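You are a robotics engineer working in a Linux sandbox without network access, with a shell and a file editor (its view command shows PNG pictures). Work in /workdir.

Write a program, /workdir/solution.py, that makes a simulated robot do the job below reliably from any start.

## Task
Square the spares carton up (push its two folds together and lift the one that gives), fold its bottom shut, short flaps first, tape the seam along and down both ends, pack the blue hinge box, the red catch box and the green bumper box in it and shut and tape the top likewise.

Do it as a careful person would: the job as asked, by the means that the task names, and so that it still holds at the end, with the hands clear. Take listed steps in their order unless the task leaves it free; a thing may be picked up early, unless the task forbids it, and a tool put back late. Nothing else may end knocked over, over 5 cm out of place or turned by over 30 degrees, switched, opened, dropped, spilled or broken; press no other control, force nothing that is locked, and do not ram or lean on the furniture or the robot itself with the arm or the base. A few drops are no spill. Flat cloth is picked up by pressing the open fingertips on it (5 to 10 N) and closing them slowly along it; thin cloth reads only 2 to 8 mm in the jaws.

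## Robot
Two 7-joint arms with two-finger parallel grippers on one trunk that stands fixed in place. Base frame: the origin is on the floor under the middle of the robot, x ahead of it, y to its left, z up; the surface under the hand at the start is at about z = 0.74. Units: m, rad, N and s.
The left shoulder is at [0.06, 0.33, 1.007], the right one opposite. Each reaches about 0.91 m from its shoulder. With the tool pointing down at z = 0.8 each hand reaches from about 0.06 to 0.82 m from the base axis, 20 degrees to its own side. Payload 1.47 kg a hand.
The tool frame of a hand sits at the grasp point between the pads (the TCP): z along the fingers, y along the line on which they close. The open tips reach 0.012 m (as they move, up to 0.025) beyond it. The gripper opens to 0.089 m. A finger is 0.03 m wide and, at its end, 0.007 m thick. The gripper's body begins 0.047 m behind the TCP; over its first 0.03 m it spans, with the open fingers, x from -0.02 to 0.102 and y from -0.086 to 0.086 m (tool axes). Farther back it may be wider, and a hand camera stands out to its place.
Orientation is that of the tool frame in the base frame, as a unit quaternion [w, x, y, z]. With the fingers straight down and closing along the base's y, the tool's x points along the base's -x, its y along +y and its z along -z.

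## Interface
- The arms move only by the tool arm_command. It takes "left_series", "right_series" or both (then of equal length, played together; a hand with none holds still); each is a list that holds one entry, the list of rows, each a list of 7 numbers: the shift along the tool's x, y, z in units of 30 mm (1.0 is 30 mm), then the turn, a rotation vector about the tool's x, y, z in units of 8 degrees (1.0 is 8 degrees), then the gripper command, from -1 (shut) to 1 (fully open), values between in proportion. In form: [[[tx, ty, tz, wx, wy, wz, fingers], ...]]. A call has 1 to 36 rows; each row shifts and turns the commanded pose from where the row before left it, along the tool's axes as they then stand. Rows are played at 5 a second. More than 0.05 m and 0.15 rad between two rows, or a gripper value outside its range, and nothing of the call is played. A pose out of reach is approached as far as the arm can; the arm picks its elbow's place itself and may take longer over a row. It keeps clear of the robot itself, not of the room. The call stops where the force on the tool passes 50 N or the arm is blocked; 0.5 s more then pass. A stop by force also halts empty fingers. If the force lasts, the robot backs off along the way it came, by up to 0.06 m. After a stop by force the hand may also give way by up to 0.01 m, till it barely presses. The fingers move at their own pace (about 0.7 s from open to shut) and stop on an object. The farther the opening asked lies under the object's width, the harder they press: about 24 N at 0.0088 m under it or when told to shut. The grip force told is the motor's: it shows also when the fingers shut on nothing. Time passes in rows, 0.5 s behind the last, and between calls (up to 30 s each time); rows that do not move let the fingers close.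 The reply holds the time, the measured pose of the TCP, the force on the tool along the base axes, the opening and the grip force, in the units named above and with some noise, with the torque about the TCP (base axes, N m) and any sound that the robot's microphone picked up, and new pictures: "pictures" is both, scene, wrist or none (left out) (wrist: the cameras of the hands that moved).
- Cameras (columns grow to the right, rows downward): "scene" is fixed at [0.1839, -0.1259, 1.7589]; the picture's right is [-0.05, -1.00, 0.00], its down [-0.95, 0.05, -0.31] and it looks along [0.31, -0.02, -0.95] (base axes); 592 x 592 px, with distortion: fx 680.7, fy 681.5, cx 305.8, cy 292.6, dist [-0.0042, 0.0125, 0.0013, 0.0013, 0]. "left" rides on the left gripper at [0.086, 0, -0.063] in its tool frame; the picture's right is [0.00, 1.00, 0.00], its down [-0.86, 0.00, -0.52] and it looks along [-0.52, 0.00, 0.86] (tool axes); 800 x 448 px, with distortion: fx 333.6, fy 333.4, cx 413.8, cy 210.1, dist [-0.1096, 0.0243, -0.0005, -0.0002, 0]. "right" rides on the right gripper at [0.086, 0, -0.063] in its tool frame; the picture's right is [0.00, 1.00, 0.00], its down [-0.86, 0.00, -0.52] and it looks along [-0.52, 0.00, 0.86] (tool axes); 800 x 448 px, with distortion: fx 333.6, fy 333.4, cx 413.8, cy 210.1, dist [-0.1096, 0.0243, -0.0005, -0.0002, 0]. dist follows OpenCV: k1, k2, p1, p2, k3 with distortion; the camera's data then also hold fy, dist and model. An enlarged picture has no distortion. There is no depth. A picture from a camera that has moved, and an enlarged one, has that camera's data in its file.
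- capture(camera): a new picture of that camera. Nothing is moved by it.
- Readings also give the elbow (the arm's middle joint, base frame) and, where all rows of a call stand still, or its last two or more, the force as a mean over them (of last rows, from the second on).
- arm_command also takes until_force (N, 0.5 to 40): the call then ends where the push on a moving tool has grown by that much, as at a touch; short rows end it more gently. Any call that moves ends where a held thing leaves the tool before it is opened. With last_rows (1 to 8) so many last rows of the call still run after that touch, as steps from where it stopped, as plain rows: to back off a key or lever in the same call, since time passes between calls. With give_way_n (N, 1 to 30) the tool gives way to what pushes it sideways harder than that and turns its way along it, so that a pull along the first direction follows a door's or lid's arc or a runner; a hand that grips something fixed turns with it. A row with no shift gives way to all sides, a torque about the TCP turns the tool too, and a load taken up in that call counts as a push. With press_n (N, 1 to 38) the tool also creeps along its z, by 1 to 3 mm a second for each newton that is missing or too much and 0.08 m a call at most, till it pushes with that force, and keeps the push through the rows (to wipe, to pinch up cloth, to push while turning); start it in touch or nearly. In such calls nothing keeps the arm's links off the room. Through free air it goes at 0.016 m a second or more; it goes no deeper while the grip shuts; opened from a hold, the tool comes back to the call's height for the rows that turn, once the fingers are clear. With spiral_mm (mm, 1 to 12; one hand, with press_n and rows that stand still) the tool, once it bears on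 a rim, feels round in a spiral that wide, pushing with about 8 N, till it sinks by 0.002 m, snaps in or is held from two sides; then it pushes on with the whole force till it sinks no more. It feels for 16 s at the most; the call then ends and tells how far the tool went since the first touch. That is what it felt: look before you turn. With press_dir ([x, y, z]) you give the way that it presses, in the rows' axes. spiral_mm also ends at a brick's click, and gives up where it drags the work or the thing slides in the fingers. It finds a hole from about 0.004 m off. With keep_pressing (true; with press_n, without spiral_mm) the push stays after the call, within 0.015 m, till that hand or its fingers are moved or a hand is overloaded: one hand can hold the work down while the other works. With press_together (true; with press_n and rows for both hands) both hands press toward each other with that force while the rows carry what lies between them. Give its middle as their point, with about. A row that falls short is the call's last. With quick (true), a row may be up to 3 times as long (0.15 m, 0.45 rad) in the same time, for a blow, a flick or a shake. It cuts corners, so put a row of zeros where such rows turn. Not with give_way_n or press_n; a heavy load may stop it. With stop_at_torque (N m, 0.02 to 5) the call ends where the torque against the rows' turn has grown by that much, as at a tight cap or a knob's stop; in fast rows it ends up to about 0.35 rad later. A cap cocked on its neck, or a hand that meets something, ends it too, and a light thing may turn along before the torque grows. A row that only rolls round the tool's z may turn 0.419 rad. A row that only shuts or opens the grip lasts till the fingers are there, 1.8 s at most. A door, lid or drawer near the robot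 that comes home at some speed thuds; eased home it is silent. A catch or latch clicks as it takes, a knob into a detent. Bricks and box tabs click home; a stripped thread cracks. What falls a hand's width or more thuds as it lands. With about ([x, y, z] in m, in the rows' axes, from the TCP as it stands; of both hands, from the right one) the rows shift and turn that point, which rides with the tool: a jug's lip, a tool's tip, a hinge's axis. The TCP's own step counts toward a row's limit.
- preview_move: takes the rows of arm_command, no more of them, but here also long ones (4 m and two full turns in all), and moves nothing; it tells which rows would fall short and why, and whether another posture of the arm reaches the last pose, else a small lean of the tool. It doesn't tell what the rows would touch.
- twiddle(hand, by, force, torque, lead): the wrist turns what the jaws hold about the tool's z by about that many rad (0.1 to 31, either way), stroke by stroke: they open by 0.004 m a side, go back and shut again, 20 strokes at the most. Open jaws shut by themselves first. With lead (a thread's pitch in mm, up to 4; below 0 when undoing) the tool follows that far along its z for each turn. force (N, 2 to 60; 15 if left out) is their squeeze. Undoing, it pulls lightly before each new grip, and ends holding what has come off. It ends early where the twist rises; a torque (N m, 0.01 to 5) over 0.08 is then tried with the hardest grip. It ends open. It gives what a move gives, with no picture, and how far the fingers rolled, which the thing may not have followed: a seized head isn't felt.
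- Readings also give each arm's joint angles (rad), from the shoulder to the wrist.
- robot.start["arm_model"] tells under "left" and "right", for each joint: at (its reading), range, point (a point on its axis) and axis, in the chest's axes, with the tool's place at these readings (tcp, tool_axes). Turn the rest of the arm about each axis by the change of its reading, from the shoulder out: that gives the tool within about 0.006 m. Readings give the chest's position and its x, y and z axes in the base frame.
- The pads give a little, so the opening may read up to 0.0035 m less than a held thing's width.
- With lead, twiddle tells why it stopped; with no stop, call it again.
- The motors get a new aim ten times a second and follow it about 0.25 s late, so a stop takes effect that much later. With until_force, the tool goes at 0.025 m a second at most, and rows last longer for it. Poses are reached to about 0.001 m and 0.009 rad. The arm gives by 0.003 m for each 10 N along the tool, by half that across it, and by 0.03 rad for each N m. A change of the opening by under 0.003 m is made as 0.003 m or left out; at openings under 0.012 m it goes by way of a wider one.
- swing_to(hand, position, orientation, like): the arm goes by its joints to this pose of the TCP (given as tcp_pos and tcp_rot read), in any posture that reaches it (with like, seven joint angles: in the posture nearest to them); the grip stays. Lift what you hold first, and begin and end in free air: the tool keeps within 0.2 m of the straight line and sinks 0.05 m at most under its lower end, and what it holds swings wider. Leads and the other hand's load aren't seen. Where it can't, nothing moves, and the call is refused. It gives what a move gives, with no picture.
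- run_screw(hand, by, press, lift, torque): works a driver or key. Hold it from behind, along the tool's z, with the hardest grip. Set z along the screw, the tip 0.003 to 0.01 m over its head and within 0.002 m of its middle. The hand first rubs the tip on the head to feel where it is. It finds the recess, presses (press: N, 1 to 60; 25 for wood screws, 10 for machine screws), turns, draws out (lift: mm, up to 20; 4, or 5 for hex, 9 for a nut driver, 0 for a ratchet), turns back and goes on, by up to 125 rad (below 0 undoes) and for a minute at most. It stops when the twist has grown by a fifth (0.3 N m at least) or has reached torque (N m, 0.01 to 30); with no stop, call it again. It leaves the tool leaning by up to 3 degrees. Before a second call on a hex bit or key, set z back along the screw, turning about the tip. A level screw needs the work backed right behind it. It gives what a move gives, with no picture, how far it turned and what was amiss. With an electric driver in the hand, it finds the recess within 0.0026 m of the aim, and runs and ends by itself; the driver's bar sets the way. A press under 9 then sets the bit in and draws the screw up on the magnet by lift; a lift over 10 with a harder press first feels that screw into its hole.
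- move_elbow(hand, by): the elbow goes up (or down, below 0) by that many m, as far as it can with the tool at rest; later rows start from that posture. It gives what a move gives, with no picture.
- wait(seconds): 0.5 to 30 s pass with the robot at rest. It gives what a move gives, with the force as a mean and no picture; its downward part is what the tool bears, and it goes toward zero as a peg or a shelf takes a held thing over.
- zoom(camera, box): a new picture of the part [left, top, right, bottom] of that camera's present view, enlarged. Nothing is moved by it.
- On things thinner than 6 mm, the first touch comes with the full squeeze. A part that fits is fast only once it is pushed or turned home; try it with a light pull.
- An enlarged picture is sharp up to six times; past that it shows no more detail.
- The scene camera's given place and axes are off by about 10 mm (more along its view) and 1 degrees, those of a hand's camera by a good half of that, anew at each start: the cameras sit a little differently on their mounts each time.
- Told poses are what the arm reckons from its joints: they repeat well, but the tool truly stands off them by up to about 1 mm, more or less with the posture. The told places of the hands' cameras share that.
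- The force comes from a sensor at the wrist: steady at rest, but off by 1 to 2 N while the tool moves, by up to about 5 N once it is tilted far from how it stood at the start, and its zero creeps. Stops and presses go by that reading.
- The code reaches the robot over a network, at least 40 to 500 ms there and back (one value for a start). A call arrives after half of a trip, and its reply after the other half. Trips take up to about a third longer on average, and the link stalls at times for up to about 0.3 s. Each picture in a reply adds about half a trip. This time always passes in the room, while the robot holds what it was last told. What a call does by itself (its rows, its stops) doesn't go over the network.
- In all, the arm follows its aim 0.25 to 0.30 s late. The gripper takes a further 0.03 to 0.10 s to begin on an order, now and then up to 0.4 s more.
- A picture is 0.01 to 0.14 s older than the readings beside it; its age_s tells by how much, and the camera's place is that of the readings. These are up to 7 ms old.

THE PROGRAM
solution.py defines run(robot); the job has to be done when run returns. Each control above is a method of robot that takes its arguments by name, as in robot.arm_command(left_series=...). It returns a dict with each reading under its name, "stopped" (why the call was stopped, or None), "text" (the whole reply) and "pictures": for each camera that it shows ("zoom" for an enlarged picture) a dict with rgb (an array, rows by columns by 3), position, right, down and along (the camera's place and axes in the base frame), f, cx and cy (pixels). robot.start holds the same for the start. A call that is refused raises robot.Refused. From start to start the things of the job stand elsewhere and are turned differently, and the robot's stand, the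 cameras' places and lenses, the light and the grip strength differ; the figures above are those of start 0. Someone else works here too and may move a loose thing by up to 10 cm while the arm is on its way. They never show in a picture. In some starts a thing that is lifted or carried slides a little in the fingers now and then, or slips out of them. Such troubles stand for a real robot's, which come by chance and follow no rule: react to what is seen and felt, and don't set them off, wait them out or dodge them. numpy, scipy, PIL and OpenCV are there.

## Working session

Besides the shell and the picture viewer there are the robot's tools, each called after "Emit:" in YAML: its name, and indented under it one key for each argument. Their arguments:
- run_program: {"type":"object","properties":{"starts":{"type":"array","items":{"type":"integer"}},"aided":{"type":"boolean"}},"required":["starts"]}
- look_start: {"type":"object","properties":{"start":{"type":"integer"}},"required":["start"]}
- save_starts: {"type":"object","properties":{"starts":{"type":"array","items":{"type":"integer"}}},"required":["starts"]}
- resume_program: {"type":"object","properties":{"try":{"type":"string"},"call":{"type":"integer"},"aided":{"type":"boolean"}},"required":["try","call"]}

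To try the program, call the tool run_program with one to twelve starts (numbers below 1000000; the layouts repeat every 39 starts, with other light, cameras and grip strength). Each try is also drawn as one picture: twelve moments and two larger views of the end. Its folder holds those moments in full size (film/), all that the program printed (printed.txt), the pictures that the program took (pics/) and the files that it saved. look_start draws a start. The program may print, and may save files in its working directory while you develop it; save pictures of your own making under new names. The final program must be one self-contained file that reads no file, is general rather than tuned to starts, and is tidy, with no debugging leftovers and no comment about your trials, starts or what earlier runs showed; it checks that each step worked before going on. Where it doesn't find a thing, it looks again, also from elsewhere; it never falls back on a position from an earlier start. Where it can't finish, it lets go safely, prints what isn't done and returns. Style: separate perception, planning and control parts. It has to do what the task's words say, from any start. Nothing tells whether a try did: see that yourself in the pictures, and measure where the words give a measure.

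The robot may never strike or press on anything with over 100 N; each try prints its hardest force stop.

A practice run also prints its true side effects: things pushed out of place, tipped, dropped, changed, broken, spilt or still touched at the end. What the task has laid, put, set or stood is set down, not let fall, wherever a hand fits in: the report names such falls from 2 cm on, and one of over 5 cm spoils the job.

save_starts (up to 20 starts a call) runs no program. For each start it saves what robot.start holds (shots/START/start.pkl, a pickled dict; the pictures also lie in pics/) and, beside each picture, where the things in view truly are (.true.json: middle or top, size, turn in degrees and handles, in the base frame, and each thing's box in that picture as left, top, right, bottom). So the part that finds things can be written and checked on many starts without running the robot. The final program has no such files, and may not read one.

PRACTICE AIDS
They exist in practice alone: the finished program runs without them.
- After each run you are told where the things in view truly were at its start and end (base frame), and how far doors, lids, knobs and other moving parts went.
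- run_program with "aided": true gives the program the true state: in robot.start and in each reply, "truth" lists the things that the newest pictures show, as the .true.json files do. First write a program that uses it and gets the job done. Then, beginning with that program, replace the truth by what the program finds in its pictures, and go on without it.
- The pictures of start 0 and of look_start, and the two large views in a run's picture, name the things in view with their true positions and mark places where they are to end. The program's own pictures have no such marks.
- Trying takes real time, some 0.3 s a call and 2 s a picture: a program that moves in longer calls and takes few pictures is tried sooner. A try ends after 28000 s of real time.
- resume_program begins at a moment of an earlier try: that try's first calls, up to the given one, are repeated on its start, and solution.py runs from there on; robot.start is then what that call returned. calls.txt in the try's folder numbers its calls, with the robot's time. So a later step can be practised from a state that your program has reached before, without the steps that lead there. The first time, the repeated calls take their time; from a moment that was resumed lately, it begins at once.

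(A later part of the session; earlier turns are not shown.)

```bash
cd /workdir; cat prog/p2_planning.py
```

```text
# ======================================================================================
# Planning: the arms' kinematics
# ======================================================================================

USUAL_POSTURE = np.array([0.0, 0.3, 0.0, 1.6, 0.0, 1.2, 0.0])


class ArmModel:
    """Tells which poses an arm reaches, and which way round its wrist has to turn to get there."""

    def __init__(self, start, hand):
        data = start["arm_model"][hand]
        origin, chest = np.array(start["chest position"]), np.array(start["chest axes"])
        self.zero = np.array(data["at"])
        self.low, self.high = np.array(data["range"]).T
        self.low[5] = -0.35  # the arm does not follow a line on which its wrist would flip over
        self.points = origin + np.array(data["point"]) @ chest
        self.axes = np.array([unit(axis) for axis in data["axis"]]) @ chest
        x, _, z = np.array(data["tool_axes"]) @ chest
        self.tool = Pose(origin + np.array(data["tcp"]) @ chest, frame(z, x))
        self.shoulder = self.points[0]

    def chain(self, joints):
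        """The tool's pose, and a point on each joint's axis and that axis."""
        turn, shift = np.eye(3), np.zeros(3)
        points, axes = np.empty((7, 3)), np.empty((7, 3))
        for i, angle in enumerate(joints - self.zero):
            points[i], axes[i] = turn @ self.points[i] + shift, turn @ self.axes[i]
            step = rotation(axes[i] * angle)
            turn, shift = step @ turn, step @ (shift - points[i]) + points[i]
        return Pose(turn @ self.tool.p + shift, turn @ self.tool.R), points, axes

    def solve(self, goal, joints, rounds=50):
        """The joint angles for `goal` that are found from `joints`, elbow high, and the error that is left."""
        for i in range(rounds):
            tool, points, axes = self.chain(joints)
            error = np.r_[goal.p - tool.p, 0.3 * rotation_vector(goal.R @ tool.R.T)]
            jacobian = np.vstack([np.cross(axes, tool.p - points).T, 0.3 * axes.T])
            inverse = jacobian.T @ np.linalg.inv(jacobian @ jacobian.T + 1e-4 * np.eye(6))
            step = inverse @ error * min(1.0, 0.1 / (norm(error) + 1e-9))
            if i < 0.7 * rounds:
                wish = np.maximum(0, self.low + 0.4 - joints) - np.maximum(0, joints - self.high + 0.4)
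                wish[:3] += 0.5 * np.cross(axes[:3], points[3] - points[:3])[:, 2]
                step += wish - inverse @ jacobian @ wish
            joints = np.clip(joints + step * min(1.0, 0.4 / (abs(step).max() + 1e-9)), self.low, self.high)
        return joints, norm(error)

    def posture(self, goal, near=USUAL_POSTURE):
        """The best joint angles for `goal` near the given ones, and the error that is left."""
        def cost(solution):
            joints, error = solution
            leeway = min(0.3, (joints - self.low).min(), (self.high - joints).min())
            return 1000 * error + abs(joints - near) @ [1, 1, 1, 1, 0.7, 0.5, 0.2] - 5 * leeway
        return min((self.solve(goal, np.r_[near[:4], np.clip(near[4] + roll, -3, 3), near[5], twist])
                    for roll in (0, 1.5, -1.5) for twist in (-2, 0, 2)), key=cost)

    def reaches(self, goal, leeway=0.025):
        """Whether `goal` is in reach, with some length of arm and some turn of the joints to spare."""
        joints, error = self.posture(goal.moved(unit(goal.p - self.shoulder) * leeway))
        return error < 1e-3 and min((joints - self.low).min(), (self.high - joints).min()) > 0.15

    def reaches_easily(self, goal):
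        """Whether it reaches `goal` with its wrist well bent, where a short move needs no wide turn of a joint."""
        joints, _ = self.posture(goal)
        return joints[5] > 0.3 and abs(joints[4]) < 2.0 and self.reaches(goal)

    def follows(self, path):
        """Whether the arm gets down to the first pose, and from each to the next, without a change of posture."""
        joints, _ = self.posture(path[0])
        for pose in [path[0].moved(Z * HOVER)] + path:
            joints, error = self.solve(pose, joints)
            if error > 1e-3 or min((joints - self.low).min(), (self.high - joints).min()) < 0.15:
                return False
        return True

    def within_reach(self, goal):
        """`goal`, drawn in toward the shoulder if the arm is too short for it."""
        inward = unit((self.shoulder - goal.p) * [1, 1, 0])
        while norm(goal.backed(0.2).p - self.shoulder) > 0.62 and not self.reaches(goal, 0.01):
            goal = goal.moved(inward * 0.03)
        return goal

    def transit(self, start, goal, joints, goal_joints):
        """Rows along the straight line to `goal`, turned as the joints would turn the tool; or None."""
        count = 2
        while count < 100:
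            rows = [Pose(start.p + (goal.p - start.p) * s, self.chain(joints + (goal_joints - joints) * s)[0].R, goal.gap)
                    for s in np.arange(1, count) / count] + [goal]
            turns = [norm(rotation_vector(a.R.T @ b.R)) for a, b in zip([start] + rows, rows)]
            if norm(goal.p - start.p) / count < 0.045 and max(turns) < 0.14:
                return rows
            count += 1 + count // 6
        return None


def is_contorted(joints, planned):
    """Whether the wrist has gone round the other way than planned, or the shoulder has wound itself up."""
    return abs(joints[4] - planned[4]) > 2.5 or abs(joints[0] - joints[2]) > 2.6


# ======================================================================================
# Planning: where the work is done, and where to look from
# ======================================================================================

# The carton's places: at each of them both arms reach all that they have to do there.
FOR_SQUARING = Carton(LYING, np.array([0.525, -0.03]), rad(-109), FLAT_CORNER)
FOR_TURNING = Carton(LYING, np.array([0.50, -0.06]), rad(-102))
FOR_TAPING = Carton(BOTTOM_UP, np.array([0.44, -0.18]), rad(-127))
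HOVER = 0.10  # the height above a grasp from which the hand takes a last look
LOOK_BEARING = {"left": rad(75), "right": rad(-60)}
ASIDE = {"left": Pose(np.array([0.34, 0.47, 1.12]), leaning(-X, 0.0), OPEN),
         "right": Pose(np.array([0.40, -0.42, 1.06]), leaning(-X, 0.0), OPEN)}


def look_pose(target, bearing, out, up):
    """The pose whose camera, `out` from the target toward `bearing` and `up` above it, looks at it."""
    axes = leaning(-level(bearing), math.atan2(out, up) - CAMERA_PITCH)
    return Pose(target + level(bearing) * out + Z * up - axes @ CAMERA_PLACE, axes, OPEN)


def looks_at(target, turn=0.0, out=0.27, up=0.33):
    """Poses for both hands to look at something from either side; `turn` brings them round toward the robot."""
    target = np.clip(target, [0.38, -0.25, TABLE], [0.58, 0.1, 1.0])
    return {hand: look_pose(target, LOOK_BEARING[hand] - SIDE[hand] * turn, out, up) for hand in HANDS}


def overviews(ahead):
    """Poses from which the two cameras see the table from above, `ahead` of the robot."""
    return {hand: look_pose(on_table([ahead, y]), 0.0, 0.0, 0.48) for hand, y in (("left", 0.18), ("right", -0.33))}


# ======================================================================================
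# Planning: the carton
# ======================================================================================

SQUEEZE_GAP, CLAMP_GAP, STRADDLE_GAP = 0.05, 0.06, 0.065
CLAMP_SLOPE = rad(35)


def next_slide(carton):
    """The flat carton after one more slide toward the place for squaring; a wide turn takes two."""
    turn = wrap(FOR_SQUARING.heading - carton.heading)
    heading = carton.heading + (turn if abs(turn) < rad(60) else turn / 2)
    return replace(FOR_SQUARING, xy=(FOR_SQUARING.middle - level(heading) * WIDTH / 2)[:2], heading=heading)


def drag_path(carton, goal):
    """Each hand's waypoints for sliding the carton to `goal`, pressed flat under its shut fingertips."""
    carton = replace(carton, corner=FLAT_CORNER)
    turn = wrap(goal.heading - carton.heading)
    skew = -pi / 2 - turn / 2 - carton.heading  # keeps the hands side by side all the way
    spread = 1 / max(abs(cos(skew)) / 0.14, abs(sin(skew)) / 0.10)
    stages = [(carton.middle, carton.heading)]
    stages += [(goal.middle, carton.heading + turn * s) for s in np.linspace(0, 1, 2 + int(abs(turn) / rad(10)))]
    paths = {}
    for hand in HANDS:
        axes = leaning(level(SIDE[hand] * rad(25)), rad(22), level(-SIDE[hand] * rad(20)))
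        paths[hand] = [fingertips_at(middle + level(heading + skew) * SIDE[hand] * spread + Z * 0.012, axes, SHUT)
                       for middle, heading in stages]
    return paths


def at_fold(carton, hand, lean, distance=0.0):
    """The hand behind its fold of the lying carton, the heels of its fingertips on the table.

    The lean sets how high the leading edges of the fingertips are.
    """
    inward = -SIDE[hand] * carton.along
    fold = on_table(carton.xy) - inward * (LENGTH / 2 + (WIDTH if hand == "right" else 0.0))
    edge = fold - inward * distance + Z * 2 * FINGER_HALF_WIDTH * sin(lean)
    return fingertips_at(edge, leaning(inward, lean), SQUEEZE_GAP, x=-FINGER_HALF_WIDTH)


def lifted_fold(carton, corner):
    """Where the fold that gives is when the carton has opened to the angle `corner`."""
    return on_table(carton.xy, CARD) + carton.along * (LENGTH / 2 + WIDTH * cos(corner)) + Z * WIDTH * sin(corner)


def lift_path(carton, touching, squeeze, corners):
    """Each hand's waypoints, from the poses where they touch the folds; `squeeze` eases as the carton opens."""
    paths = {hand: [] for hand in HANDS}
    for corner in corners:
        share = np.interp(corner, np.radians([4, 7, 10, 15, 25, 40]), [1.0, 0.9, 0.73, 0.45, 0.23, 0.08])
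        below_fold = np.interp(corner, np.radians([25, 50]), [0.0, 0.004])
        rise = lifted_fold(carton, corner) - lifted_fold(carton, FLAT_CORNER) - Z * below_fold
        paths["left"].append(touching["left"].moved(carton.along * squeeze * share))
        paths["right"].append(touching["right"].moved(rise - carton.along * squeeze * share))
    return paths


def backstop(carton, corner):
    """The left hand at the foot of its end wall, leaning back so that the wall can come over."""
    lean, lift = rad(44), 0.002
    height = 2 * FINGER_HALF_WIDTH * sin(lean) + lift - CARD
    inward = min(0.019, (height * cos(corner) - CARD) / sin(corner))
    return at_fold(carton, "left", lean, -inward).moved(Z * lift)


def straddle(carton, corner, pressing):
    """The right hand astride the lifted fold: one finger behind the end wall, the other over the upper wall."""
    lean = rad(25)
    axes = leaning(-carton.along, lean, carton.across)
    depth = STRADDLE_GAP * sin(lean) + pressing
    tip = (lifted_fold(carton, corner) + (carton.along + Z) * CARD
           - Z * depth - carton.along * depth * min(math.tan(lean), 1 / math.tan(corner)))
    return fingertips_at(tip, axes, STRADDLE_GAP, y=math.copysign(STRADDLE_GAP / 2, axes[:, 1] @ carton.along))


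def on_folds(carton, corner):
    """Both hands as they push the lying carton over; as it gets stiffer, the right one keeps it from rearing up."""
    pressing = np.interp(corner, np.radians([35, 65]), [-0.005, 0.003])
    return {"left": backstop(carton, corner), "right": straddle(carton, corner, pressing)}


def clamp(middle, heading, roll, spread=0.0):
    """Both hands with their fingertips on the end walls, or `spread` away; they turn the carton by `roll`."""
    up = Z * cos(roll) + level(heading + pi / 2) * sin(roll)
    poses = {}
    for hand in HANDS:
        outward = SIDE[hand] * level(heading)
        axes = frame(-outward * cos(CLAMP_SLOPE) - up * sin(CLAMP_SLOPE), -up)
        poses[hand] = fingertips_at(middle + outward * (LENGTH / 2 + CARD + spread), axes, CLAMP_GAP,
                                    x=-FINGER_HALF_WIDTH)
    return poses


def next_carry(carton, stance):
    """The carton after one more carry on its way to stand for taping, and the angles between which the hands roll."""
    same, swapped = carton.flaps, np.roll(carton.flaps, 4)
    if carton.stance == stance:
        return replace(FOR_TAPING, stance=stance, flaps=same), np.radians([15, 15])
    if carton.stance == BOTTOM_UP:
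        return replace(FOR_TURNING, flaps=swapped), np.radians([20, -70])
    if stance == BOTTOM_UP:
        return replace(FOR_TAPING, flaps=swapped), np.radians([-68, 22])
    return replace(FOR_TURNING, stance=UPRIGHT, flaps=same), np.radians([45, -45])


def carry_path(carton, goal, rolls, spread):
    """Each hand's waypoints for taking the clamped carton to just above `goal`, rolling from one angle to the other."""
    turn = wrap(goal.heading - carton.heading)
    height = 0.16 if rolls[0] != rolls[1] else carton.middle[2] - TABLE + 0.015
    stages = [clamp(on_table(carton.xy + (goal.xy - carton.xy) * s, height), carton.heading + turn * s,
                    rolls[0] + (rolls[1] - rolls[0]) * s, spread) for s in np.linspace(0, 1, 13)]
    return together(stages + [clamp(goal.middle + Z * 0.008, goal.heading, rolls[1], spread)])


def on_flap(wall, angle, radius, axes, side=1):
    """Shut fingertips on the outer (1) or inner (-1) side of a wall's upper flap, `radius` from the crease."""
    flap = flap_of(wall, angle)
    _, face, way = flap.axes.T
    clear = CARD / 2 + FINGER_HALF_WIDTH * abs(face @ axes[:, 0]) + FINGER_THICKNESS * abs(face @ axes[:, 1])
    return fingertips_at(flap.middle + way * (radius - FLAP / 2) + face * side * clear, axes, SHUT)


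def on_short_flaps(carton, angle):
    walls = {hand: carton.walls()[i] for hand, i in SHORT_FLAPS.items()}
    return {hand: on_flap(wall, angle, 0.052, leaning(-wall.axes[:, 1], rad(20))) for hand, wall in walls.items()}


def on_long_flaps(carton, angle, radius=0.05):
    walls = {hand: carton.walls()[i] for hand, i in LONG_FLAPS.items()}
    return {hand: on_flap(wall, angle, radius, leaning(-wall.axes[:, 1], rad(40), -carton.along))
            for hand, wall in walls.items()}


def inside_long_flaps(carton, angle):
    walls = {hand: carton.walls()[i] for hand, i in LONG_FLAPS.items()}
    return {hand: on_flap(wall, angle, 0.056, leaning(-wall.axes[:, 1], rad(22), -carton.along), side=-1)
            for hand, wall in walls.items()}


def sweep(poses_at, start, end):
    """Each hand's path through the poses that belong to the angles from `start` to `end`."""
    return together([poses_at(angle) for angle in np.linspace(start, end, 2 + int(abs(end - start) / rad(8)))])


def together(stages):
    """Each hand's path through a list of poses for both."""
    return {hand: [stage[hand] for stage in stages] for hand in stages[0]}


def shifted(poses, shift):
    return {hand: pose.moved(shift) for hand, pose in poses.items()}


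def parted(poses, carton, distance):
    """The poses with each hand that much farther out toward its end of the carton."""
    return {hand: pose.moved(SIDE[hand] * carton.along * distance) for hand, pose in poses.items()}


# ======================================================================================
# Planning: the tape gun
# ======================================================================================

# The hand in the gun's axes. It leans so that the handle rests against its body and the gun cannot droop.
GUN_HOLD = Pose(GUN_GRIP, leaning(X, rad(47), X))
GUN_GAP = 0.05


def above_gun(gun):
    return gun.place.then(GUN_HOLD).moved(Z * 0.12).backed(0.03).opened(OPEN)


def gun_overview(gun):
    """A pose from which the right camera sees the whole gun."""
    target = on_table(np.clip(gun.xy, [0.42, -0.55], [0.9, -0.1]))
    return look_pose(target, 0.0, min(0.0, 0.7 - target[0]), 0.36)


def taping_pose(carton, hold, along, up, tilt, across=0.0):
    """The hand's pose with the roller `along` the seam and `up` from its middle; the handle leads by `tilt`."""
    nose = -Z * cos(tilt) - carton.along * sin(tilt)
    axes = frame(carton.across, nose)
    roller = carton.top + carton.along * along + carton.across * across + Z * up
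    return Pose(roller + axes @ (hold.p - GUN_ROLLER), axes @ hold.R)


def carrying_pose(carton):
    """The hand's pose with the gun hanging nose down over the table beside the carton, and higher than that."""
    return taping_pose(carton, GUN_HOLD, 0.05, 0.085, rad(32), 0.14)


# A place with room to turn a gun that has fallen, and how it lies there before it is turned over.
FOR_FLIPPING = Gun.lying(np.array([0.58, -0.48]), pi, UPSIDE_DOWN)


def on_handle(gun, along, turn, lean):
    """The hand on the lying gun's handle; `turn` is from the nose to the way in which its tips lead."""
    ahead = level(gun.heading + turn)
    return Pose(on_table(gun.place.apply(GUN_GRIP * Y + X * along), 0.032), leaning(ahead, lean, ahead))


def rescue_paths(gun, home):
    """Waypoints for a hand on the handle of the fallen gun that bring it nearer to lying at home; the best first."""
    if gun.is_at(FOR_FLIPPING, 0.03, rad(15)):  # end over end, swivelling between the pads
        yield [on_handle(gun, -0.13, pi, rad(lean)).moved(level(gun.heading) * toward_nose + Z * up)
               for toward_nose, up, lean in ((0.0, 0.0, 10), (0.02, 0.12, 10), (0.06, 0.24, 10), (0.10, 0.31, 10),
                                             (0.12, 0.32, 65), (0.14, 0.25, 60), (0.20, 0.17, 50), (0.245, 0.08, 45),
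                                             (0.26, 0.003, 40))]
    turn = wrap((home if gun.stance == RIGHT_WAY_UP else FOR_FLIPPING).heading - gun.heading)
    xy = home.xy if gun.stance == RIGHT_WAY_UP and abs(turn) < rad(45) else FOR_FLIPPING.xy
    for share, lean, way in itertools.product((1.0, 0.5, 0.25), np.radians([10, 30]), (0.0, pi)):
        stages = [gun] + [Gun.lying(xy, gun.heading + turn * share * s, gun.stance) for s in np.linspace(0, 1, 9)]
        start, *slide = [on_handle(stage, GUN_HANDLE.middle[0], way, lean) for stage in stages]
        tipped = Pose(start.p + Z * 0.012, rotation(-level(gun.heading) * rad(50)) @ start.R)
        yield [start] + ([tipped] if gun.stance == ON_EDGE else slide)


# ======================================================================================
# Planning: the boxes
# ======================================================================================

PACKING_DEPTH, MOVING_DEPTH = 0.013, 0.024  # how far below a box's top the fingertips go
PACKING_LEAN = rad(9)  # keeps the camera clear of the carton's side
LEAST_MARGIN, GOOD_MARGIN = 0.055, 0.09  # from the middle of a box to the table's edge
# Where the left hand comes low over the table as it squares and turns the carton.
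LEFT_HAND_ROOM = Box("card", np.array([0.555, 0.15]), 0.0, (0.185, 0.22, 0.1))
# Where the boxes go along the carton, in turn, and how far the hand rolls to keep its knuckles off the end wall.
MIDDLE_SLOT = (0.002, 0.0)
SLOTS = [(-0.060, rad(22)), (0.062, rad(-22)), MIDDLE_SLOT]


@dataclass(frozen=True)
class Grasp:
    """A way to take a box. `turn` is that of the hand's camera from the box's length, `room` that beside each pad."""
    hand: str
    turn: float
    lean: float
    depth: float
    roll: float = 0.0
    room: float = 0.008

    def width(self, box):
        return box.size[1 if abs(sin(self.turn)) < 0.5 else 0]

    def pose(self, box):
        ahead = level(box.heading + self.turn)
        height = max(box.size[2] - self.depth, 0.006 + FINGER_HALF_WIDTH * sin(self.lean))
        tips = on_table(box.xy, height) + ahead * 0.012 * sin(self.lean)
        pose = fingertips_at(tips, rotation(ahead * self.roll) @ leaning(ahead, self.lean, ahead), self.width(box))
        return pose.opened(min(self.width(box) + 2 * self.room, OPEN))


def distance_to_box(point, box):
    offset = abs(rotation(Z * box.heading)[:2, :2].T @ (point[:2] - box.xy))
    return norm(np.maximum(offset - np.array(box.size[:2]) / 2, 0))


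def room_taken(carton):
    """The upright carton with its long flaps splayed, as a box to keep the hands away from."""
    return Box("card", carton.xy, carton.heading, (LENGTH + 0.02, WIDTH + 1.8 * FLAP, LONG_WALL + FLAP))


def is_inside(box, carton):
    floor = Box("card", carton.xy, carton.heading, (LENGTH, WIDTH, CARD))
    return carton.stance == UPRIGHT and distance_to_box(box.xy, floor) == 0


def hand_clearance(pose, obstacles):
    """How near the hand's body comes to the obstacles on its way down to `pose`."""
    return min((distance_to_box(point, obstacle) for point in pose.apply(HAND_OUTLINE) for obstacle in obstacles
                if point[2] < TABLE + obstacle.size[2] + 0.015), default=1.0)


def grasp_clearance(grasp, box, obstacles):
    """How near the open fingers and the hand's body come to the obstacles."""
    pose = grasp.pose(box)
    ahead = level(box.heading + grasp.turn)
    corners = [on_table(box.xy) + pose.R[:, 1] * side * (pose.gap / 2 + 0.02) + ahead * x
               for side in (-1, 1) for x in (FINGER_HALF_WIDTH, 0.0, -FINGER_HALF_WIDTH - 0.03 * sin(grasp.lean))]
    return min([hand_clearance(pose, obstacles)]
               + [distance_to_box(corner, obstacle) for corner in corners for obstacle in obstacles])


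def choose_grasp(box, obstacles, models, hands, turns, leans, depth):
    """The most upright grasp that is in reach and has room, or None. A box that stands on end has none."""
    def awkwardness(grasp):
        outward = unit(on_table(box.xy) - on_table(models[grasp.hand].shoulder))
        return grasp.lean + 0.1 * hands.index(grasp.hand) - 0.1 * level(box.heading + grasp.turn) @ outward
    grasps = [Grasp(*way, depth) for way in itertools.product(hands, turns, leans) if box.size[2] < box.size[0]]
    for grasp in sorted(grasps, key=awkwardness):
        if grasp.width(box) < OPEN - 0.01 and grasp_clearance(grasp, box, obstacles) > 0.003 and all(
                models[grasp.hand].reaches(grasp.pose(box).moved(Z * up)) for up in (0.0, HOVER)):
            return grasp
    return None


def packing_grasp(box, obstacles, models):
    return choose_grasp(box, obstacles, models, ("left",), (0.0, pi), [PACKING_LEAN], PACKING_DEPTH)


def moving_grasp(box, obstacles, models):
    turns, leans = np.radians([0, 180, 90, -90]), np.radians([10, 25, 40, 52])
    return choose_grasp(box, obstacles, models, HANDS, turns, leans, MOVING_DEPTH)


def distance_between(a, b):
    return min(distance_to_box(corner, q) for p, q in ((a, b), (b, a)) for corner in p.blocks()[0].corners())


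def in_the_way(box, carton, spare=0.0):
    """Whether the box lies where the carton is still to be slid, squared or turned, or the left hand works at it."""
    goal = FOR_SQUARING
    start = replace(carton, corner=FLAT_CORNER).middle if carton.stance == LYING else goal.middle
    outlines = [Box("card", (start + (goal.middle - start) * s)[:2], carton.heading, FLAT_SIZE)
                for s in np.linspace(0.2, 1, 9)]
    room = min(distance_to_box(goal.middle, box) - 0.218, distance_between(box, LEFT_HAND_ROOM) - 0.001,
               *(distance_between(box, outline) - 0.02 for outline in outlines))
    return carton.stance != UPRIGHT and room < spare


def hems_in(other, box, grasp):
    """Whether `other` is in the way of this grasp of the box."""
    return grasp is not None and grasp_clearance(grasp, box, [other]) < 0.004


def parking_places(box, grasp, obstacles, edges):
    """The box at each free place beside the work; first those that are near, and far from the edges and each other."""
    def cost(xy):
        crowding = sum(max(0.0, 0.115 - norm(xy - other.xy)) for other in obstacles)
        return norm(xy - box.xy) - 2 * xy[1] + 8 * (max(0.0, GOOD_MARGIN - edges.margin(xy)) + crowding)
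    spots = [xy for xy in grid((0.32, 0.74), (0.11, 0.32), 0.015) if edges.margin(xy) > LEAST_MARGIN]
    places = (replace(box, xy=xy, heading=ahead - grasp.turn)
              for xy in sorted(spots, key=cost) for ahead in np.radians([10, 55, 100]))
    return (place for place in places if grasp_clearance(grasp, place, obstacles) > 0.01
            and all(min(distance_between(place, other), distance_to_box(place.xy, other)) > 0.02 for other in obstacles))


def pull_path(box, obstacles, edges, models):
    """A hand, where its shut fingertips press on the box and where they draw it to; they lean as little as they can."""
    def toward(xy):
        return unit(on_table(xy) - on_table(box.xy))
    away = [-toward(obstacle.xy) for obstacle in obstacles]
    ways = [toward([0.52, min(0.22, edges.left - 0.12)])] + away
    hands = sorted(HANDS, key=lambda hand: norm(models[hand].shoulder[:2] - box.xy))
    for distance, way, hand in itertools.product((0.15, 0.07), ways, hands):
        for back, lean in itertools.product([toward(models[hand].shoulder)] + away, range(10, 61, 10)):
            start = fingertips_at(on_table(box.xy, box.size[2]) - back * 0.004, leaning(-back, rad(lean), -back), SHUT,
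                                  x=-FINGER_HALF_WIDTH)
            path = [start.moved(way * gone) for gone in np.linspace(0, distance, 4)]
            if (edges.margin(box.xy + way[:2] * distance) > LEAST_MARGIN
                    and all(hand_clearance(pose, obstacles) > 0.003 for pose in path)
                    and models[hand].reaches(path[0]) and models[hand].reaches(path[-1])):
                return hand, path[0], path[-1]
    raise Failure(f"the {box.colour} box lies out of reach")


def packing_path(carton, grasp, box, slot):
    """The hand's poses above the carton, and when the box that it holds meets the carton's floor."""
    along, roll = slot
    placed = replace(box, xy=carton.xy + carton.along[:2] * along, heading=carton.heading + pi / 2 - grasp.turn)
    pose = grasp.pose(placed).moved(Z * 2 * CARD)
    edge = on_table(placed.xy, 2 * CARD) + carton.along * math.copysign(box.size[1] / 2, roll)
    turn = rotation(carton.across * roll)
    pose = Pose(edge + turn @ (pose.p - edge), turn @ pose.R)
    return pose.moved(Z * 0.19 + carton.along * 0.03 * np.sign(roll)), pose


def spreading_pose(carton):
    """Shut fingertips between the two boxes at the carton's ends."""
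    tips = on_table(carton.xy, 0.021) + carton.along * MIDDLE_SLOT[0]
    return fingertips_at(tips, leaning(carton.across, PACKING_LEAN, carton.across), SHUT)


def unpacking_grasp(carton, box):
    """A shallow, narrow grasp of a box that has fallen into the carton, with which the hand fits in; or None."""
    along = (box.xy - carton.xy) @ carton.along[:2]
    roll = np.interp(along, [-0.066, -0.015, 0.015, 0.066], np.radians([25, 0, 0, -25]))
    grasps = [Grasp("left", turn, PACKING_LEAN, 0.004 + 0.03 * abs(roll), roll, 0.004 + 0.012 * abs(roll))
              for turn in np.radians([0, 180, 90, -90]) if level(box.heading + turn) @ carton.across > cos(rad(40))]
    return next((grasp for grasp in grasps if grasp.width(box) < OPEN - 0.01
                 and abs(along) + grasp.width(box) / 2 + FINGER_THICKNESS + 0.004 < LENGTH / 2), None)
```

```bash
cd /workdir; cat prog/p3_control.py; cat tools/drop.sh tools/dl.sh; ls exp | tail -20
```

```text
# ======================================================================================
# Control
# ======================================================================================

ROW_SECONDS, ROW_SHIFT, ROW_TURN, MOST_ROWS = 0.2, 0.03, rad(8), 36
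TOUCHED, BLOCKED, TOO_FAR, DROPPED = "met something", "was blocked", "could not reach", "lost what it held"


class Arms:
    """Moves the two hands along paths given in the base frame, and keeps the latest readings."""

    def __init__(self, robot):
        self.robot = robot
        self.readings = dict(robot.start)
        self.models = {hand: ArmModel(robot.start, hand) for hand in HANDS}
        self.aim = {hand: self.pose(hand) for hand in HANDS}
        self.loads = {}  # the width of what a hand holds

    # ---- readings

    def _note(self, reply):
        self.readings.update(reply)
        return reply

    def pose(self, hand):
        w, x, y, z = self.readings[hand + "_tcp_rot"]
        return Pose(np.array(self.readings[hand + "_tcp_pos"]), Rotation.from_quat([x, y, z, w]).as_matrix(),
                    min(self.readings[hand + "_finger_gap"], OPEN))

    def forces(self):
        return {hand: np.array(self.readings[hand + "_ft_force"]) for hand in HANDS}

    def joints(self, hand):
        return np.array(self.readings[hand + "_joint angles"])

    def picture(self, hand):
        return self._note(self.robot.capture(camera=hand))["pictures"][hand]

    def wait(self, seconds):
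        self._note(self.robot.wait(seconds=seconds))

    # ---- playing rows

    def _settle(self, *hands):
        """Takes the measured poses as the commanded ones, as the robot does after a stop."""
        for hand in hands:
            self.aim[hand] = self.pose(hand).opened(self.aim[hand].gap)

    def _rows(self, hand, poses):
        rows = []
        for pose in poses:
            last = self.aim[hand]
            self.aim[hand] = pose = pose.opened(last.gap if pose.gap is None else pose.gap)
            shift = last.R.T @ (pose.p - last.p) / ROW_SHIFT
            turn = rotation_vector(last.R.T @ pose.R) / ROW_TURN
            rows.append([*shift.tolist(), *turn.tolist(), float(np.clip(2 * pose.gap / OPEN - 1, -1, 1))])
        return rows

    def _lost_a_load(self):
        before = len(self.loads)
        self.loads = {hand: width for hand, width in self.loads.items() if self.pose(hand).gap > width / 2}
        return len(self.loads) < before

    def _play(self, paths, **options):
        """Plays one pose a row. Returns None, or why it ended early."""
        row, count = 0, len(next(iter(paths.values())))
        while row < count:
            series = {hand + "_series": [self._rows(hand, path[row:row + MOST_ROWS])] for hand, path in paths.items()}
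            reply = self._note(self.robot.arm_command(pictures="none", **series, **options))
            stopped, too_far = reply["stopped"], "out of reach" in reply["text"]
            self._settle(*(HANDS if stopped else paths if too_far else ()))
            if self._lost_a_load():
                return DROPPED
            if not stopped:
                if too_far:
                    return TOO_FAR
                row += MOST_ROWS
            elif "left the tool" in stopped:  # also told when fingers merely cease to press on something
                row += max(int(re.search(r"row (\d+)", stopped).group(1)) - 1, 0)
            else:
                return TOUCHED if "as much as was asked" in stopped else BLOCKED
        return None

    # ---- moves

    def attempt(self, paths, speed=0.15, spin=0.6, hold=1, **options):
        """Goes through each hand's waypoints, the hands in step. Returns None, or why it ended early."""
        paths = {hand: path if isinstance(path, list) else [path] for hand, path in paths.items()}
        rows = {hand: [] for hand in paths}
        here = {hand: self.aim[hand] for hand in paths}
        for i in range(max(map(len, paths.values()))):
            there = {hand: path[min(i, len(path) - 1)] for hand, path in paths.items()}
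            turns = {hand: rotation_vector(here[hand].R.T @ there[hand].R) for hand in paths}
            seconds = max(max(norm(there[hand].p - here[hand].p) / speed, norm(turns[hand]) / spin) for hand in paths)
            steps = max(1, math.ceil(seconds / ROW_SECONDS))
            for hand in paths:
                a, b = here[hand], there[hand]
                rows[hand] += [Pose(a.p + (b.p - a.p) * s, a.R @ rotation(turns[hand] * s), b.gap)
                               for s in np.arange(1, steps + 1) / steps]
            here = there
        return self._play({hand: path + path[-1:] * hold for hand, path in rows.items()}, **options)

    def move(self, paths, **options):
        """As `attempt`, for paths that have to be followed to their end."""
        why = self.attempt(paths, **options)
        if why:
            raise Failure(f"a hand {why}")

    def approach(self, paths, force=7.0):
        """Goes slowly along paths that should be free, but are not if something has been moved."""
        self.move(paths, speed=0.025, until_force=force)

    def touch(self, paths, force=3.0, speed=0.025):
        """Goes along the paths until a hand meets something. Tells whether one did."""
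        why = self.attempt(paths, speed=speed, hold=0, until_force=force)
        if why in (TOO_FAR, DROPPED):
            raise Failure(f"a hand {why}")
        return why is not None

    def push(self, wanted, most, free=None, give=0.0006):
        """Shifts the hands in short steps until each pushes as wanted: {hand: [(direction, force), ...]}.

        No hand goes farther than `most`. `free` is what the hands felt before they touched,
        and `give` about how far they yield for each newton.
        """
        free, start = free or self.forces(), dict(self.aim)
        pushes = [(hand, way, force) for hand in wanted for way, force in wanted[hand]]
        slack = np.array([0.8 + 0.06 * force for _, _, force in pushes])
        gains, last = np.full(len(pushes), give), np.zeros(len(pushes))
        for _ in range(20):
            missing = np.array([force + (self.forces()[hand] - free[hand]) @ way for hand, way, force in pushes])
            steps = np.clip(missing * gains, -0.006, 0.006) * (abs(missing) > slack)
            gains[steps * last < 0] /= 3
            last = np.where(steps == 0, last, steps)
            if abs(steps).max() < 0.0003:
                return
            goals = {hand: self.aim[hand] for hand in wanted}
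            for (hand, way, _), step in zip(pushes, steps):
                goals[hand] = goals[hand].moved(way * step)
            if any(norm(goals[hand].p - start[hand].p) > most for hand in wanted):
                break
            self.move(goals, speed=0.03)
        if np.any(missing > 2 * slack):
            raise Failure("a hand found nothing to push on")

    def grip(self, hand, width):
        """Shuts the jaws. Tells whether they hold something of this width."""
        self._play({hand: [self.aim[hand].opened(SHUT)] * 3})
        if abs(self.pose(hand).gap - width) < 0.005:
            self.loads[hand] = width
        return hand in self.loads

    def release(self, hand, gap):
        self.loads.pop(hand, None)
        self._play({hand: [self.aim[hand].opened(gap)] * 3})

    def set_down(self, hand, pose, gap):
        """Lowers what the hand holds from just above `pose` until it stands, and opens the jaws to `gap`."""
        self.touch({hand: pose.moved(-Z * 0.012).opened(None)}, force=2.5, speed=0.015)
        self.release(hand, gap)

    # ---- through free air

    def rise(self, hands, height, speed=0.2):
        """Lifts those of the hands that are lower straight up to `height`, as far as their reach allows."""
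        low = {hand: self.models[hand].within_reach(self.aim[hand].at_height(height))
               for hand in hands if self.aim[hand].p[2] < height - 0.005}
        why = low and self.attempt(low, speed=speed, hold=0)
        if why in (BLOCKED, DROPPED):
            raise Failure(f"a hand {why}")

    def travel(self, goals):
        """Goes straight to the goals, each wrist turning the way round that its joints allow."""
        planned = {hand: self.models[hand].posture(goal, self.joints(hand))[0] for hand, goal in goals.items()}
        paths = {hand: self.models[hand].transit(self.aim[hand], goal, self.joints(hand), planned[hand])
                 for hand, goal in goals.items()}
        why = TOO_FAR
        if all(paths.values()):
            count = max(map(len, paths.values()))
            why = self._play({hand: path + path[-1:] * (count + 2 - len(path)) for hand, path in paths.items()})
        if why in (BLOCKED, DROPPED):
            raise Failure(f"a hand {why}")
        for hand, goal in goals.items():
            if why:
                self.swing(hand, goal)
            elif hand not in self.loads and is_contorted(self.joints(hand), planned[hand]):
                with suppress(Failure):
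                    self.swing(hand, goal)
            self._settle(hand)

    def go_over(self, goals, height):
        """Rises to `height`, and travels at no less to above the goals."""
        self.rise(goals, height)
        self.travel({hand: self.models[hand].within_reach(goal.at_height(max(goal.p[2], height)))
                     for hand, goal in goals.items()})

    def raise_elbows(self):
        """Takes up the usual posture again where an upper arm has rolled aside, which would bring its forearm low."""
        for hand in HANDS:
            if abs(self.joints(hand)[2] - self.models[hand].posture(self.aim[hand])[0][2]) > 0.2:
                self.swing(hand, self.aim[hand])

    def swing(self, hand, goal):
        """Goes to `goal` by the joints, into the arm's usual posture."""
        x, y, z, w = Rotation.from_matrix(goal.R).as_quat().tolist()
        like, _ = self.models[hand].posture(goal)
        try:
            self._note(self.robot.swing_to(hand=hand, position=goal.p.tolist(), orientation=[w, x, y, z],
                                           like=like.tolist()))
        except self.robot.Refused as refusal:
            raise Failure(f"the {hand} arm found no way ({refusal})") from None
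        self._settle(hand)
        self.move({hand: goal})
        self._settle(hand)
# drop.sh TRY:CALL "dict" go_on
cd /workdir; (echo; echo "DROPS=$2; GO_ON=$3"; cat exp/drop.py) > exp/_d.py; python3 tools/mk.py -s $1 -x exp/_d.py
d=$(ls -d runs/${1:-}* | tail -1); grep -E "DROPPED|snap .*blu|RETRY|^-- (pack_box|unpack|spread|fold_s|park_box |put_box)|>> find_box\[1|box tilted" $d/log.txt | sed -E 's/snap ([a-z]+=[-0-9]+ )*/snap /; s/Grasp.*@/@/' | grep -v "box tilted" | cut -c1-150
e10.py
e11.py
e2.py
e3.py
e4.py
e40.py
e41.py
e5.py
e6.py
e7.py
e8.py
e9.py
gun.py
j1.py
r1.py
r2.py
x1.py
x2.py
x3.py
x4.py
```

```bash
cd /workdir; cat prog/dev.py; cat exp/drop.py; cat exp/gun.py; cat tools/mk.py
```

```text
# ================= DEV HARNESS (not part of the final program) =================
import base64, pickle, time, traceback, os, functools, sys
from scipy.optimize import least_squares
LOGF = open('log.txt', 'w'); JLOG = open('joints.txt', 'w')
def log(*a): print(*a, file=LOGF, flush=True)
def f3(v, n=3): return '(' + ','.join(('%.' + str(n) + 'f') % x for x in v) + ')'
def show(t):
    if isinstance(t, Carton): return f"{t.stance} {f3(t.xy,4)} h{math.degrees(t.heading):.1f} a{math.degrees(t.corner):.1f} {f3(np.degrees(t.flaps),0)}"
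    if isinstance(t, Box): return f"{t.colour} {f3(t.xy,4)} h{math.degrees(t.heading):.1f}" + ('' if t.size == BOX_SIZES[t.colour] else ' ON SIDE')
    if isinstance(t, Gun): return f"gun {f3(t.place.p,4)} h{math.degrees(t.heading):.1f}" + ('' if t.stance == RIGHT_WAY_UP else ' ' + t.stance)
    if isinstance(t, Pose): return f"pose {f3(t.p,4)} z{f3(t.R[:,2])}"
    return str(t)
class Spy:
    def __init__(s, r, n, model):
        s._r = r; s.n = n; s.start = dict(r.start); s.Refused = r.Refused; s.job = None; s.truth = None
        if model: s.start.update(model)
    def __getattr__(s, name):
        def call(**k):
            try: r = getattr(s._r, name)(**k)
            except s.Refused as e: s.n += 1; log(f'[{s.n}] {name} REFUSED {e}'); raise
            s.n += 1; s.truth = r.get('truth')
            if name in ('capture', 'zoom'): return r
            B = np.c_[s.job.carton.along, s.job.carton.across, Z] if s.job and s.job.carton else np.eye(3)
            o = f"[{s.n}] {r['clock']:.0f}s " + (name if name != 'arm_command' else 'x%d' % len([v for kk, v in k.items() if 'series' in kk][0][0]))
            for h in HANDS:
                F = B.T @ r[h + '_ft_force']
                if h + '_series' in k or norm(F) > 4 or k.get('hand') == h:
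                    o += f" |{h[0]} F{f3(F,1)}"
                    if s.job and h + '_series' in k:
                        e = B.T @ (np.array(r[h + '_tcp_pos']) - s.job.arms.aim[h].p) * 1000
                        if norm(e) > 1.5: o += f" e{f3(e,0)}"
                        w, x, y, z = r[h + '_tcp_rot']; e = np.degrees(B.T @ rotation_vector(Rotation.from_quat([x, y, z, w]).as_matrix() @ s.job.arms.aim[h].R.T))
                        if norm(e) > .8: o += f" r{f3(e,1)}"
                    if r[h + '_gripper_force'] > 3 and r[h + '_finger_gap'] > .003: o += ' g%.1f' % (r[h + '_finger_gap'] * 1000) + '/%.0f' % r[h + '_gripper_force']
            odd = [l for l in r['text'].split('\n') if not l.startswith(('left_', 'right_', 'chest', 'clock', 'left joints', 'right joints'))]
            odd = [l for l in odd if not l.startswith(('hardest press', 'stops so far'))]
            if any('leant' in l or 'blocked' in l for l in odd): print('CONTACT @%d' % s.n, odd)
            if odd: o += ' !! ' + ' '.join(odd).replace('approached as far as the arm can', '').replace('the force on the tool changed by as much as was asked', 'touch').split('; the commanded')[0][:160]
            if 'out of reach' in r['text'] or name in ('swing_to', 'move_elbow'): o += ''.join(f" {h[0]}q{f3(r[h + '_joint angles'],2)} el{f3(r[h + '_elbow'],2)}" for h in HANDS if h + ' hand out' in r['text'] or k.get('hand') == h)
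            log(o); JLOG.write(f"{s.n} " + ' '.join(f3(r[h + '_joint angles'],2) + f3(r[h + '_elbow'],2) for h in HANDS) + '\n'); JLOG.flush(); return r
        return call

def things(views):
    return {t['name']: t for v in views for t in (getattr(v, 'truth', None) or v.picture.get('truth') or [])}
def true_carton(views, guess):
    T = {k.replace('spares carton', '').strip(): t for k, t in things(views).items() if 'carton' in k}
    if guess is None or guess.stance == LYING and not guess.flaps.any():
        t = T['inside']; h = rad(t['yaw'])
        a = rad(T['left wall']['now']) if 'left wall' in T else (rad(180 - T['back wall']['now']) if 'back wall' in T else guess.corner)
        return Carton(LYING, np.array(t['top'][:2]) + .045 * level(h + pi / 2)[:2], h if guess is None else guess.heading + wrap(h - guess.heading), a)
    F = [t for k, t in T.items() if k.endswith('flap')]; P = np.array([t['pivot'] for t in F])
    def hinges(c): return np.array([w.middle + e * w.axes[:, 2] * w.half[2] for e in (1, -1) for w in c.walls()])
    def res(v):
        H = hinges(guess.with_parameters(np.r_[v, guess.flaps])); d = P[:, None] - H[None]
        return np.r_[d[np.arange(len(P)), np.linalg.norm(d, axis=2).argmin(1)].ravel(), 1e-3 * (v[3] - guess.corner)]
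    v0 = guess.parameters()[:4].copy(); v0[:2] += (P.mean(0) - guess.middle)[:2] * (len(P) == 8)
    r = least_squares(res, v0); c = guess.with_parameters(np.r_[r.x, guess.flaps]); fl = guess.flaps.copy()
    for t, i in zip(F, np.linalg.norm(P[:, None] - hinges(c)[None], axis=2).argmin(1)): fl[i] = rad(t['now'])
    if abs(r.fun).max() > .004: log('   truth misfit', len(P), abs(r.fun).max())
    return replace(c, flaps=fl)
def true_box(views, colour):
    t = [t for k, t in things(views).items() if k.startswith(colour) and 'box' in k]
    if t and t[0]['tilt'] > 3: log('   box tilted', t[0])
    return Box(colour, np.array(t[0]['centre'][:2]), rad(t[0]['yaw']), BOX_SIZES[colour]) if t else None
def true_gun(views):
    t = next((t for k, t in things(views).items() if 'tape gun' in k), None)
    return Gun.lying(np.array(t['centre'][:2]), rad(t['yaw']), [RIGHT_WAY_UP, ON_EDGE, UPSIDE_DOWN][round(t['tilt'] / 90)]) if t else None
def true_hold(view):
    t = next((t for k, t in things([view]).items() if 'tape gun' in k), None); p, R = view.tool.p, view.tool.R
    if not t: return None
    c = R.T @ (np.array(t['centre']) - p); h = R.T @ (np.array(t['handles'][0]) - p)
    v = GUN_HOLD.R.T @ Y; u = c - h; u = unit(u - v * (u @ v)); G = np.c_[u, v, np.cross(u, v)]
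    return Pose(-G.T @ c, G.T)

SPY = None
COUNT = {}
def enc(o):
    if isinstance(o, (Carton, Box, Gun, Pose, Grasp, Camera, TableEdges)): return ('@', type(o).__name__, {k: enc(v) for k, v in o.__dict__.items()})
    if isinstance(o, dict): return {k: enc(v) for k, v in o.items()}
    if isinstance(o, list): return [enc(v) for v in o]
    return o
def dec(o):
    if isinstance(o, tuple) and len(o) == 3 and isinstance(o[0], str) and o[0] == '@': return globals()[o[1]](**{k: v for k, v in dec(o[2]).items() if k != 'side'})
    if isinstance(o, dict): return {k: dec(v) for k, v in o.items()}
    if isinstance(o, list): return [dec(v) for v in o]
    return o
def keep(tag, views, **more):
    os.makedirs('looks', exist_ok=True)
    for v in views:
        f = f"looks/v{v.picture['n']:04d}.pkl"
        if not os.path.exists(f): pickle.dump(dict(v.picture, rgb=cv2.imencode('.png', v.picture['rgb'])[1], tool=enc(v.tool)), open(f, 'wb'))
    pickle.dump(dict(tag=tag, more=enc(more), views=[v.picture['n'] for v in views], cameras=enc(SPY.job.scene.cameras)),
                open(f'looks/{SPY.n:04d}_{tag}_{len(os.listdir("looks"))}.pkl', 'wb'))
_picture = Arms.picture
def picture(self, hand):
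    p = _picture(self, hand); return dict(p, truth=self.robot.truth, hand=hand, n=self.robot.n)
Arms.picture = picture
def diff(a, b):
    if b is None or a is None: return ''
    if isinstance(a, Carton):
        return f" ERR {f3(np.c_[a.along, a.across][:2].T @ (a.xy - b.xy) * 1000, 1)} h{math.degrees(wrap(a.heading - b.heading)):.1f} a{math.degrees(a.corner - b.corner):.1f} true{f3(np.degrees(b.flaps[:4]), 0)}"
    if isinstance(a, Box): return f" ERR {f3((a.xy - b.xy) * 1000, 1)} h{math.degrees(wrap(a.heading - b.heading, pi)):.1f}"
    if isinstance(a, Gun): return f" ERR {f3((a.xy - b.xy) * 1000, 1)} h{math.degrees(wrap(a.heading - b.heading)):.1f} {b.stance * (b.stance != a.stance)}"
    return f" ERR {f3((a.p - b.p) * 1000, 1)} r{f3(np.degrees(rotation_vector(a.R @ b.R.T)), 1)}"
def watched(name, truth):
    f = globals()[name]
    def g(views, *a, **k):
        t0 = time.process_time(); r = f(views, *a, **k); dt = time.process_time() - t0
        vs = list(views) if isinstance(views, (list, tuple)) else [views]
        if not vs: return r
        o = f"{show(r[0])} s={r[1]:.2f}" if isinstance(r, tuple) else str(r if not isinstance(r, list) else np.round(r, 3))
        if things(vs) and truth:
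            try: o += diff(r[0], truth(vs, r[0], *a, **k))
            except Exception as e: o += f' (no truth {e!r})'
        log(f'  >> {name}[{len(vs)}] {o} {dt:.1f}s'); keep(name, vs, args=list(a), kw=k, result=r[0] if isinstance(r, tuple) else r); return r
    globals()[name] = g
watched('find_flat_carton', lambda v, r, *a: true_carton(v, r))
watched('find_carton', lambda v, r, *a: true_carton(v[-1:], replace(r, flaps=r.flaps + 1e-9)))
watched('find_box', lambda v, r, colour, c: true_box(v, colour))
watched('find_gun', lambda v, r: true_gun(v))
watched('find_gun_hold', lambda v, r, *a: true_hold(v[0]))
watched('find_box_again', lambda v, r, box: true_box(v, box.colour))
for _n in ('find_tape', 'shows_inside', 'find_table_edges'): watched(_n, None)

def pack_state(job):
    return dict(job=enc({k: v for k, v in job.__dict__.items() if k not in ('arms', 'scene')}), aim=enc(job.arms.aim), loads=job.arms.loads,
                scene=enc({k: v for k, v in job.scene.__dict__.items() if k != 'arms'}), n=job.arms.robot.n,
                model={k: job.arms.robot.start[k] for k in ('arm_model', 'chest position', 'chest axes')})
def where(e): return '>'.join(f.name for f in traceback.extract_tb(e.__traceback__) if f.name not in ('g', 'run', 'persist'))
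def traced(name, f):
    @functools.wraps(f)
    def g(self, *a, **k):
        if name == 'let_go':
            e = sys.exc_info()[1]; log('!!!! RETRY', repr(e), where(e)); print('retry @%d' % SPY.n, e, '|', where(e)); snap(self, .3)
            SPY.retries += 1
            if SPY.retries > DEV['retries']: raise KeyboardInterrupt
        COUNT[name, str(a[:1])[:14]] = COUNT.get((name, str(a[:1])[:14]), 0) + 1
        if COUNT[name, str(a[:1])[:14]] > 5 + DEV['retries'] and name not in ('lead_gun', 'park_boxes', 'bring_carton', 'put_box'): print('loop in', name); raise KeyboardInterrupt
        log(f'-- {name}', *[show(x) for x in a if not isinstance(x, (dict, list)) and not callable(x)], f'@{self.arms.robot.n}')
        pickle.dump(pack_state(self), open(f'states/{self.arms.robot.n:04d}.pkl', 'wb'))
        return f(self, *a, **k)
    return g
os.makedirs('states', exist_ok=True)
for _n, _f in list(vars(Job).items()):
    if callable(_f) and not _n.startswith('_') and _n not in ('steps', 'persist', 'go_over', 'is_unhandy', 'step_aside', 'hold_flap', 'hover_at_box', 'hover', 'free_grasp', 'find_parking'): setattr(Job, _n, traced(_n, _f))
def snap(job, half=.22, at=None):
    if not job.carton: return
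    r = job.arms.robot; cam = dict(position=np.array([.184, -.126, 1.759]), right=np.array([-.05, -1, 0]), down=np.array([-.95, .05, -.31]), along=np.array([.31, -.02, -.95]))
    if 'scene' in r.start.get('pictures', {}): cam = {k: np.array(r.start['pictures']['scene'][k]) for k in cam}
    d = (job.carton.middle if at is None else at) - cam['position']; z = d @ cam['along']; k = min(half * 680 / z, 295)
    u = np.clip(300 + 680 * (d @ cam['right']) / z, k, 592 - k); v = np.clip(296 + 680 * (d @ cam['down']) / z, k, 592 - k)
    r.zoom(camera='scene', box=[int(u - k), int(v - k), int(u + k), int(v + k)])
    log('   snap', ' '.join(f"{''.join(w[:2] if i == 0 else w[0] for i, w in enumerate(t['name'].split()[2:]))}={t['now']:.0f}" for t in r.truth or [] if 'now' in t),
        *[f"{t['name'][:3]}{f3(np.c_[job.carton.along, job.carton.across, Z].T @ (np.array(t['centre']) - on_table(job.carton.xy)))}y{(t['yaw'] - math.degrees(job.carton.heading)) % 180:.0f}t{t['tilt']:.0f}" for t in r.truth or [] if t['name'].endswith(' box') and norm(np.array(t['centre'][:2]) - job.carton.xy) < .15])
def run(robot):
    global SPY
    st = pickle.loads(base64.b64decode(DEV['state'])) if DEV['state'] else None
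    SPY = spy = Spy(robot, st['n'] if st else 0, st and st['model']); job = Job(spy); spy.job = job; spy.retries = 0; t0 = time.process_time()
    if st: job.__dict__.update(dec(st['job'])); job.arms.aim = dec(st['aim']); job.arms.loads = st['loads']; job.scene.__dict__.update(dec(st['scene']))
    try:
        if 'experiment' in globals(): experiment(job)
        else:
            for i, (name, step) in list(enumerate(job.steps()))[DEV['first']:DEV['last']]:
                log(f'==== step {i} {name} @{spy.n}'); job.persist(step)
        log('FINISHED'); print('finished @%d' % spy.n)
    except KeyboardInterrupt: log('FAILED too many retries')
    except Exception as e:
        log('FAILED', ''.join(traceback.format_exception(e)[-4:]) if not isinstance(e, Failure) else repr(e) + ' in ' + where(e))
        print('FAILED', repr(e), where(e))
        try: snap(job, .3)
        except Exception: pass
    pickle.dump(pack_state(job), open(f'states/{spy.n:04d}.pkl', 'wb')); log('end @%d cpu %.0f' % (spy.n, time.process_time() - t0))

def experiment(job):
    arms = job.arms; heights = dict(DROPS); _touch = arms.touch
    def touch(paths, force=3.0, speed=0.025):
        if force == 5.0 and 'left' in arms.loads and not isinstance(paths['left'], list):
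            colour = next(c for c, b in job.scene.boxes.items() if b.size[1] == arms.loads['left'])
            if colour in heights:
                h = heights.pop(colour); a, b = arms.aim['left'], paths['left']
                p = replace(a, p=b.p + (a.p - b.p) * h / (a.p[2] - b.p[2]))
                if h < .17: _touch({'left': p}, force=5.0)
                arms._play({'left': [arms.aim['left'].opened(arms.loads['left'] + .004)] * 2 + [arms.aim['left'].opened(SHUT)] * 4})
                log('DROPPED', colour, h); raise Failure('a hand lost what it held')
        return _touch(paths, force, speed)
    arms.touch = touch
    job.persist(job.pack, 6); job.step_aside(*HANDS); snap(job)
    if GO_ON: job.persist(partial(job.seal, UPRIGHT), 2); job.step_aside(*HANDS)
ROLLER=np.array([0.1415,-0.0505,0]); GRIP=np.array([-0.056,-0.017,0.004])
def gun_axes(d,phi):
    u=-Z*math.cos(phi)-d*math.sin(phi); v=-d*math.cos(phi)+Z*math.sin(phi); return np.c_[u,v,np.cross(u,v)]
def gun_tool(roller,G,beta):
    beta=rad(beta)
    return roller+G@(GRIP-ROLLER),frame(-G[:,2]*math.cos(beta)+G[:,0]*math.sin(beta),x=G[:,0])
def gunlog(b):
    t=b.T['red tape gun']; p,R=b.meas('right'); b.log('gun',t['centre'],t['yaw'],t['tilt'],t.get('handles'),np.round(R.T@(np.array(t['centre'])-p),4),np.round(R.T@(np.array(t['handles'][0])-p),4),b.last['right_moment'])
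def inhand(b):
    """tool pose in the gun's frame, from the truth (roll about the handle taken as nil)"""
    t=b.T['red tape gun']; p,R=b.meas('right'); c=R.T@(np.array(t['centre'])-p); h=R.T@(np.array(t['handles'][0])-p)
    R0=gun_tool(ROLLER,np.eye(3),38)[1]; v=R0.T@Y; u=c-h; u=unit(u-v*(u@v)); G=np.c_[u,v,np.cross(u,v)]
    b.log('beta %.1f'%math.degrees(math.asin(G[2,0])),np.round(-G.T@c,4))
    return -G.T@c,G.T
def gun_at(H,roller,G): return roller+G@(H[0]-ROLLER),G@H[1]
#!/usr/bin/env python3
"""mk.py final | mk.py [-t] [-s TRY:CALL] [-f first] [-l last] [-x exp.py]"""
import sys,argparse,base64,glob,os,py_compile
os.chdir('/workdir')
src=''.join(open(f).read() for f in sorted(glob.glob('prog/p[0-9]*.py')))
if sys.argv[1:]!=['final']:
    a=argparse.ArgumentParser(); a.add_argument('-r',type=int,default=6); a.add_argument('-s'); a.add_argument('-f',type=int,default=0); a.add_argument('-l',type=int,default=99); a.add_argument('-x'); a=a.parse_args()
    st=None
    if a.s:
        t,n=a.s.split(':'); st=base64.b64encode(open(glob.glob(f'runs/{t}*/states/{int(n):04d}.pkl')[0],'rb').read()).decode()
    src+=f"\nDEV={dict(retries=a.r,state=st,first=a.f,last=a.l)!r}\n"+open('prog/dev.py').read()+(open(a.x).read() if a.x else '')
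open('solution.py','w').write(src); py_compile.compile('solution.py',doraise=True); print('built',len(src.split('\n')))
```

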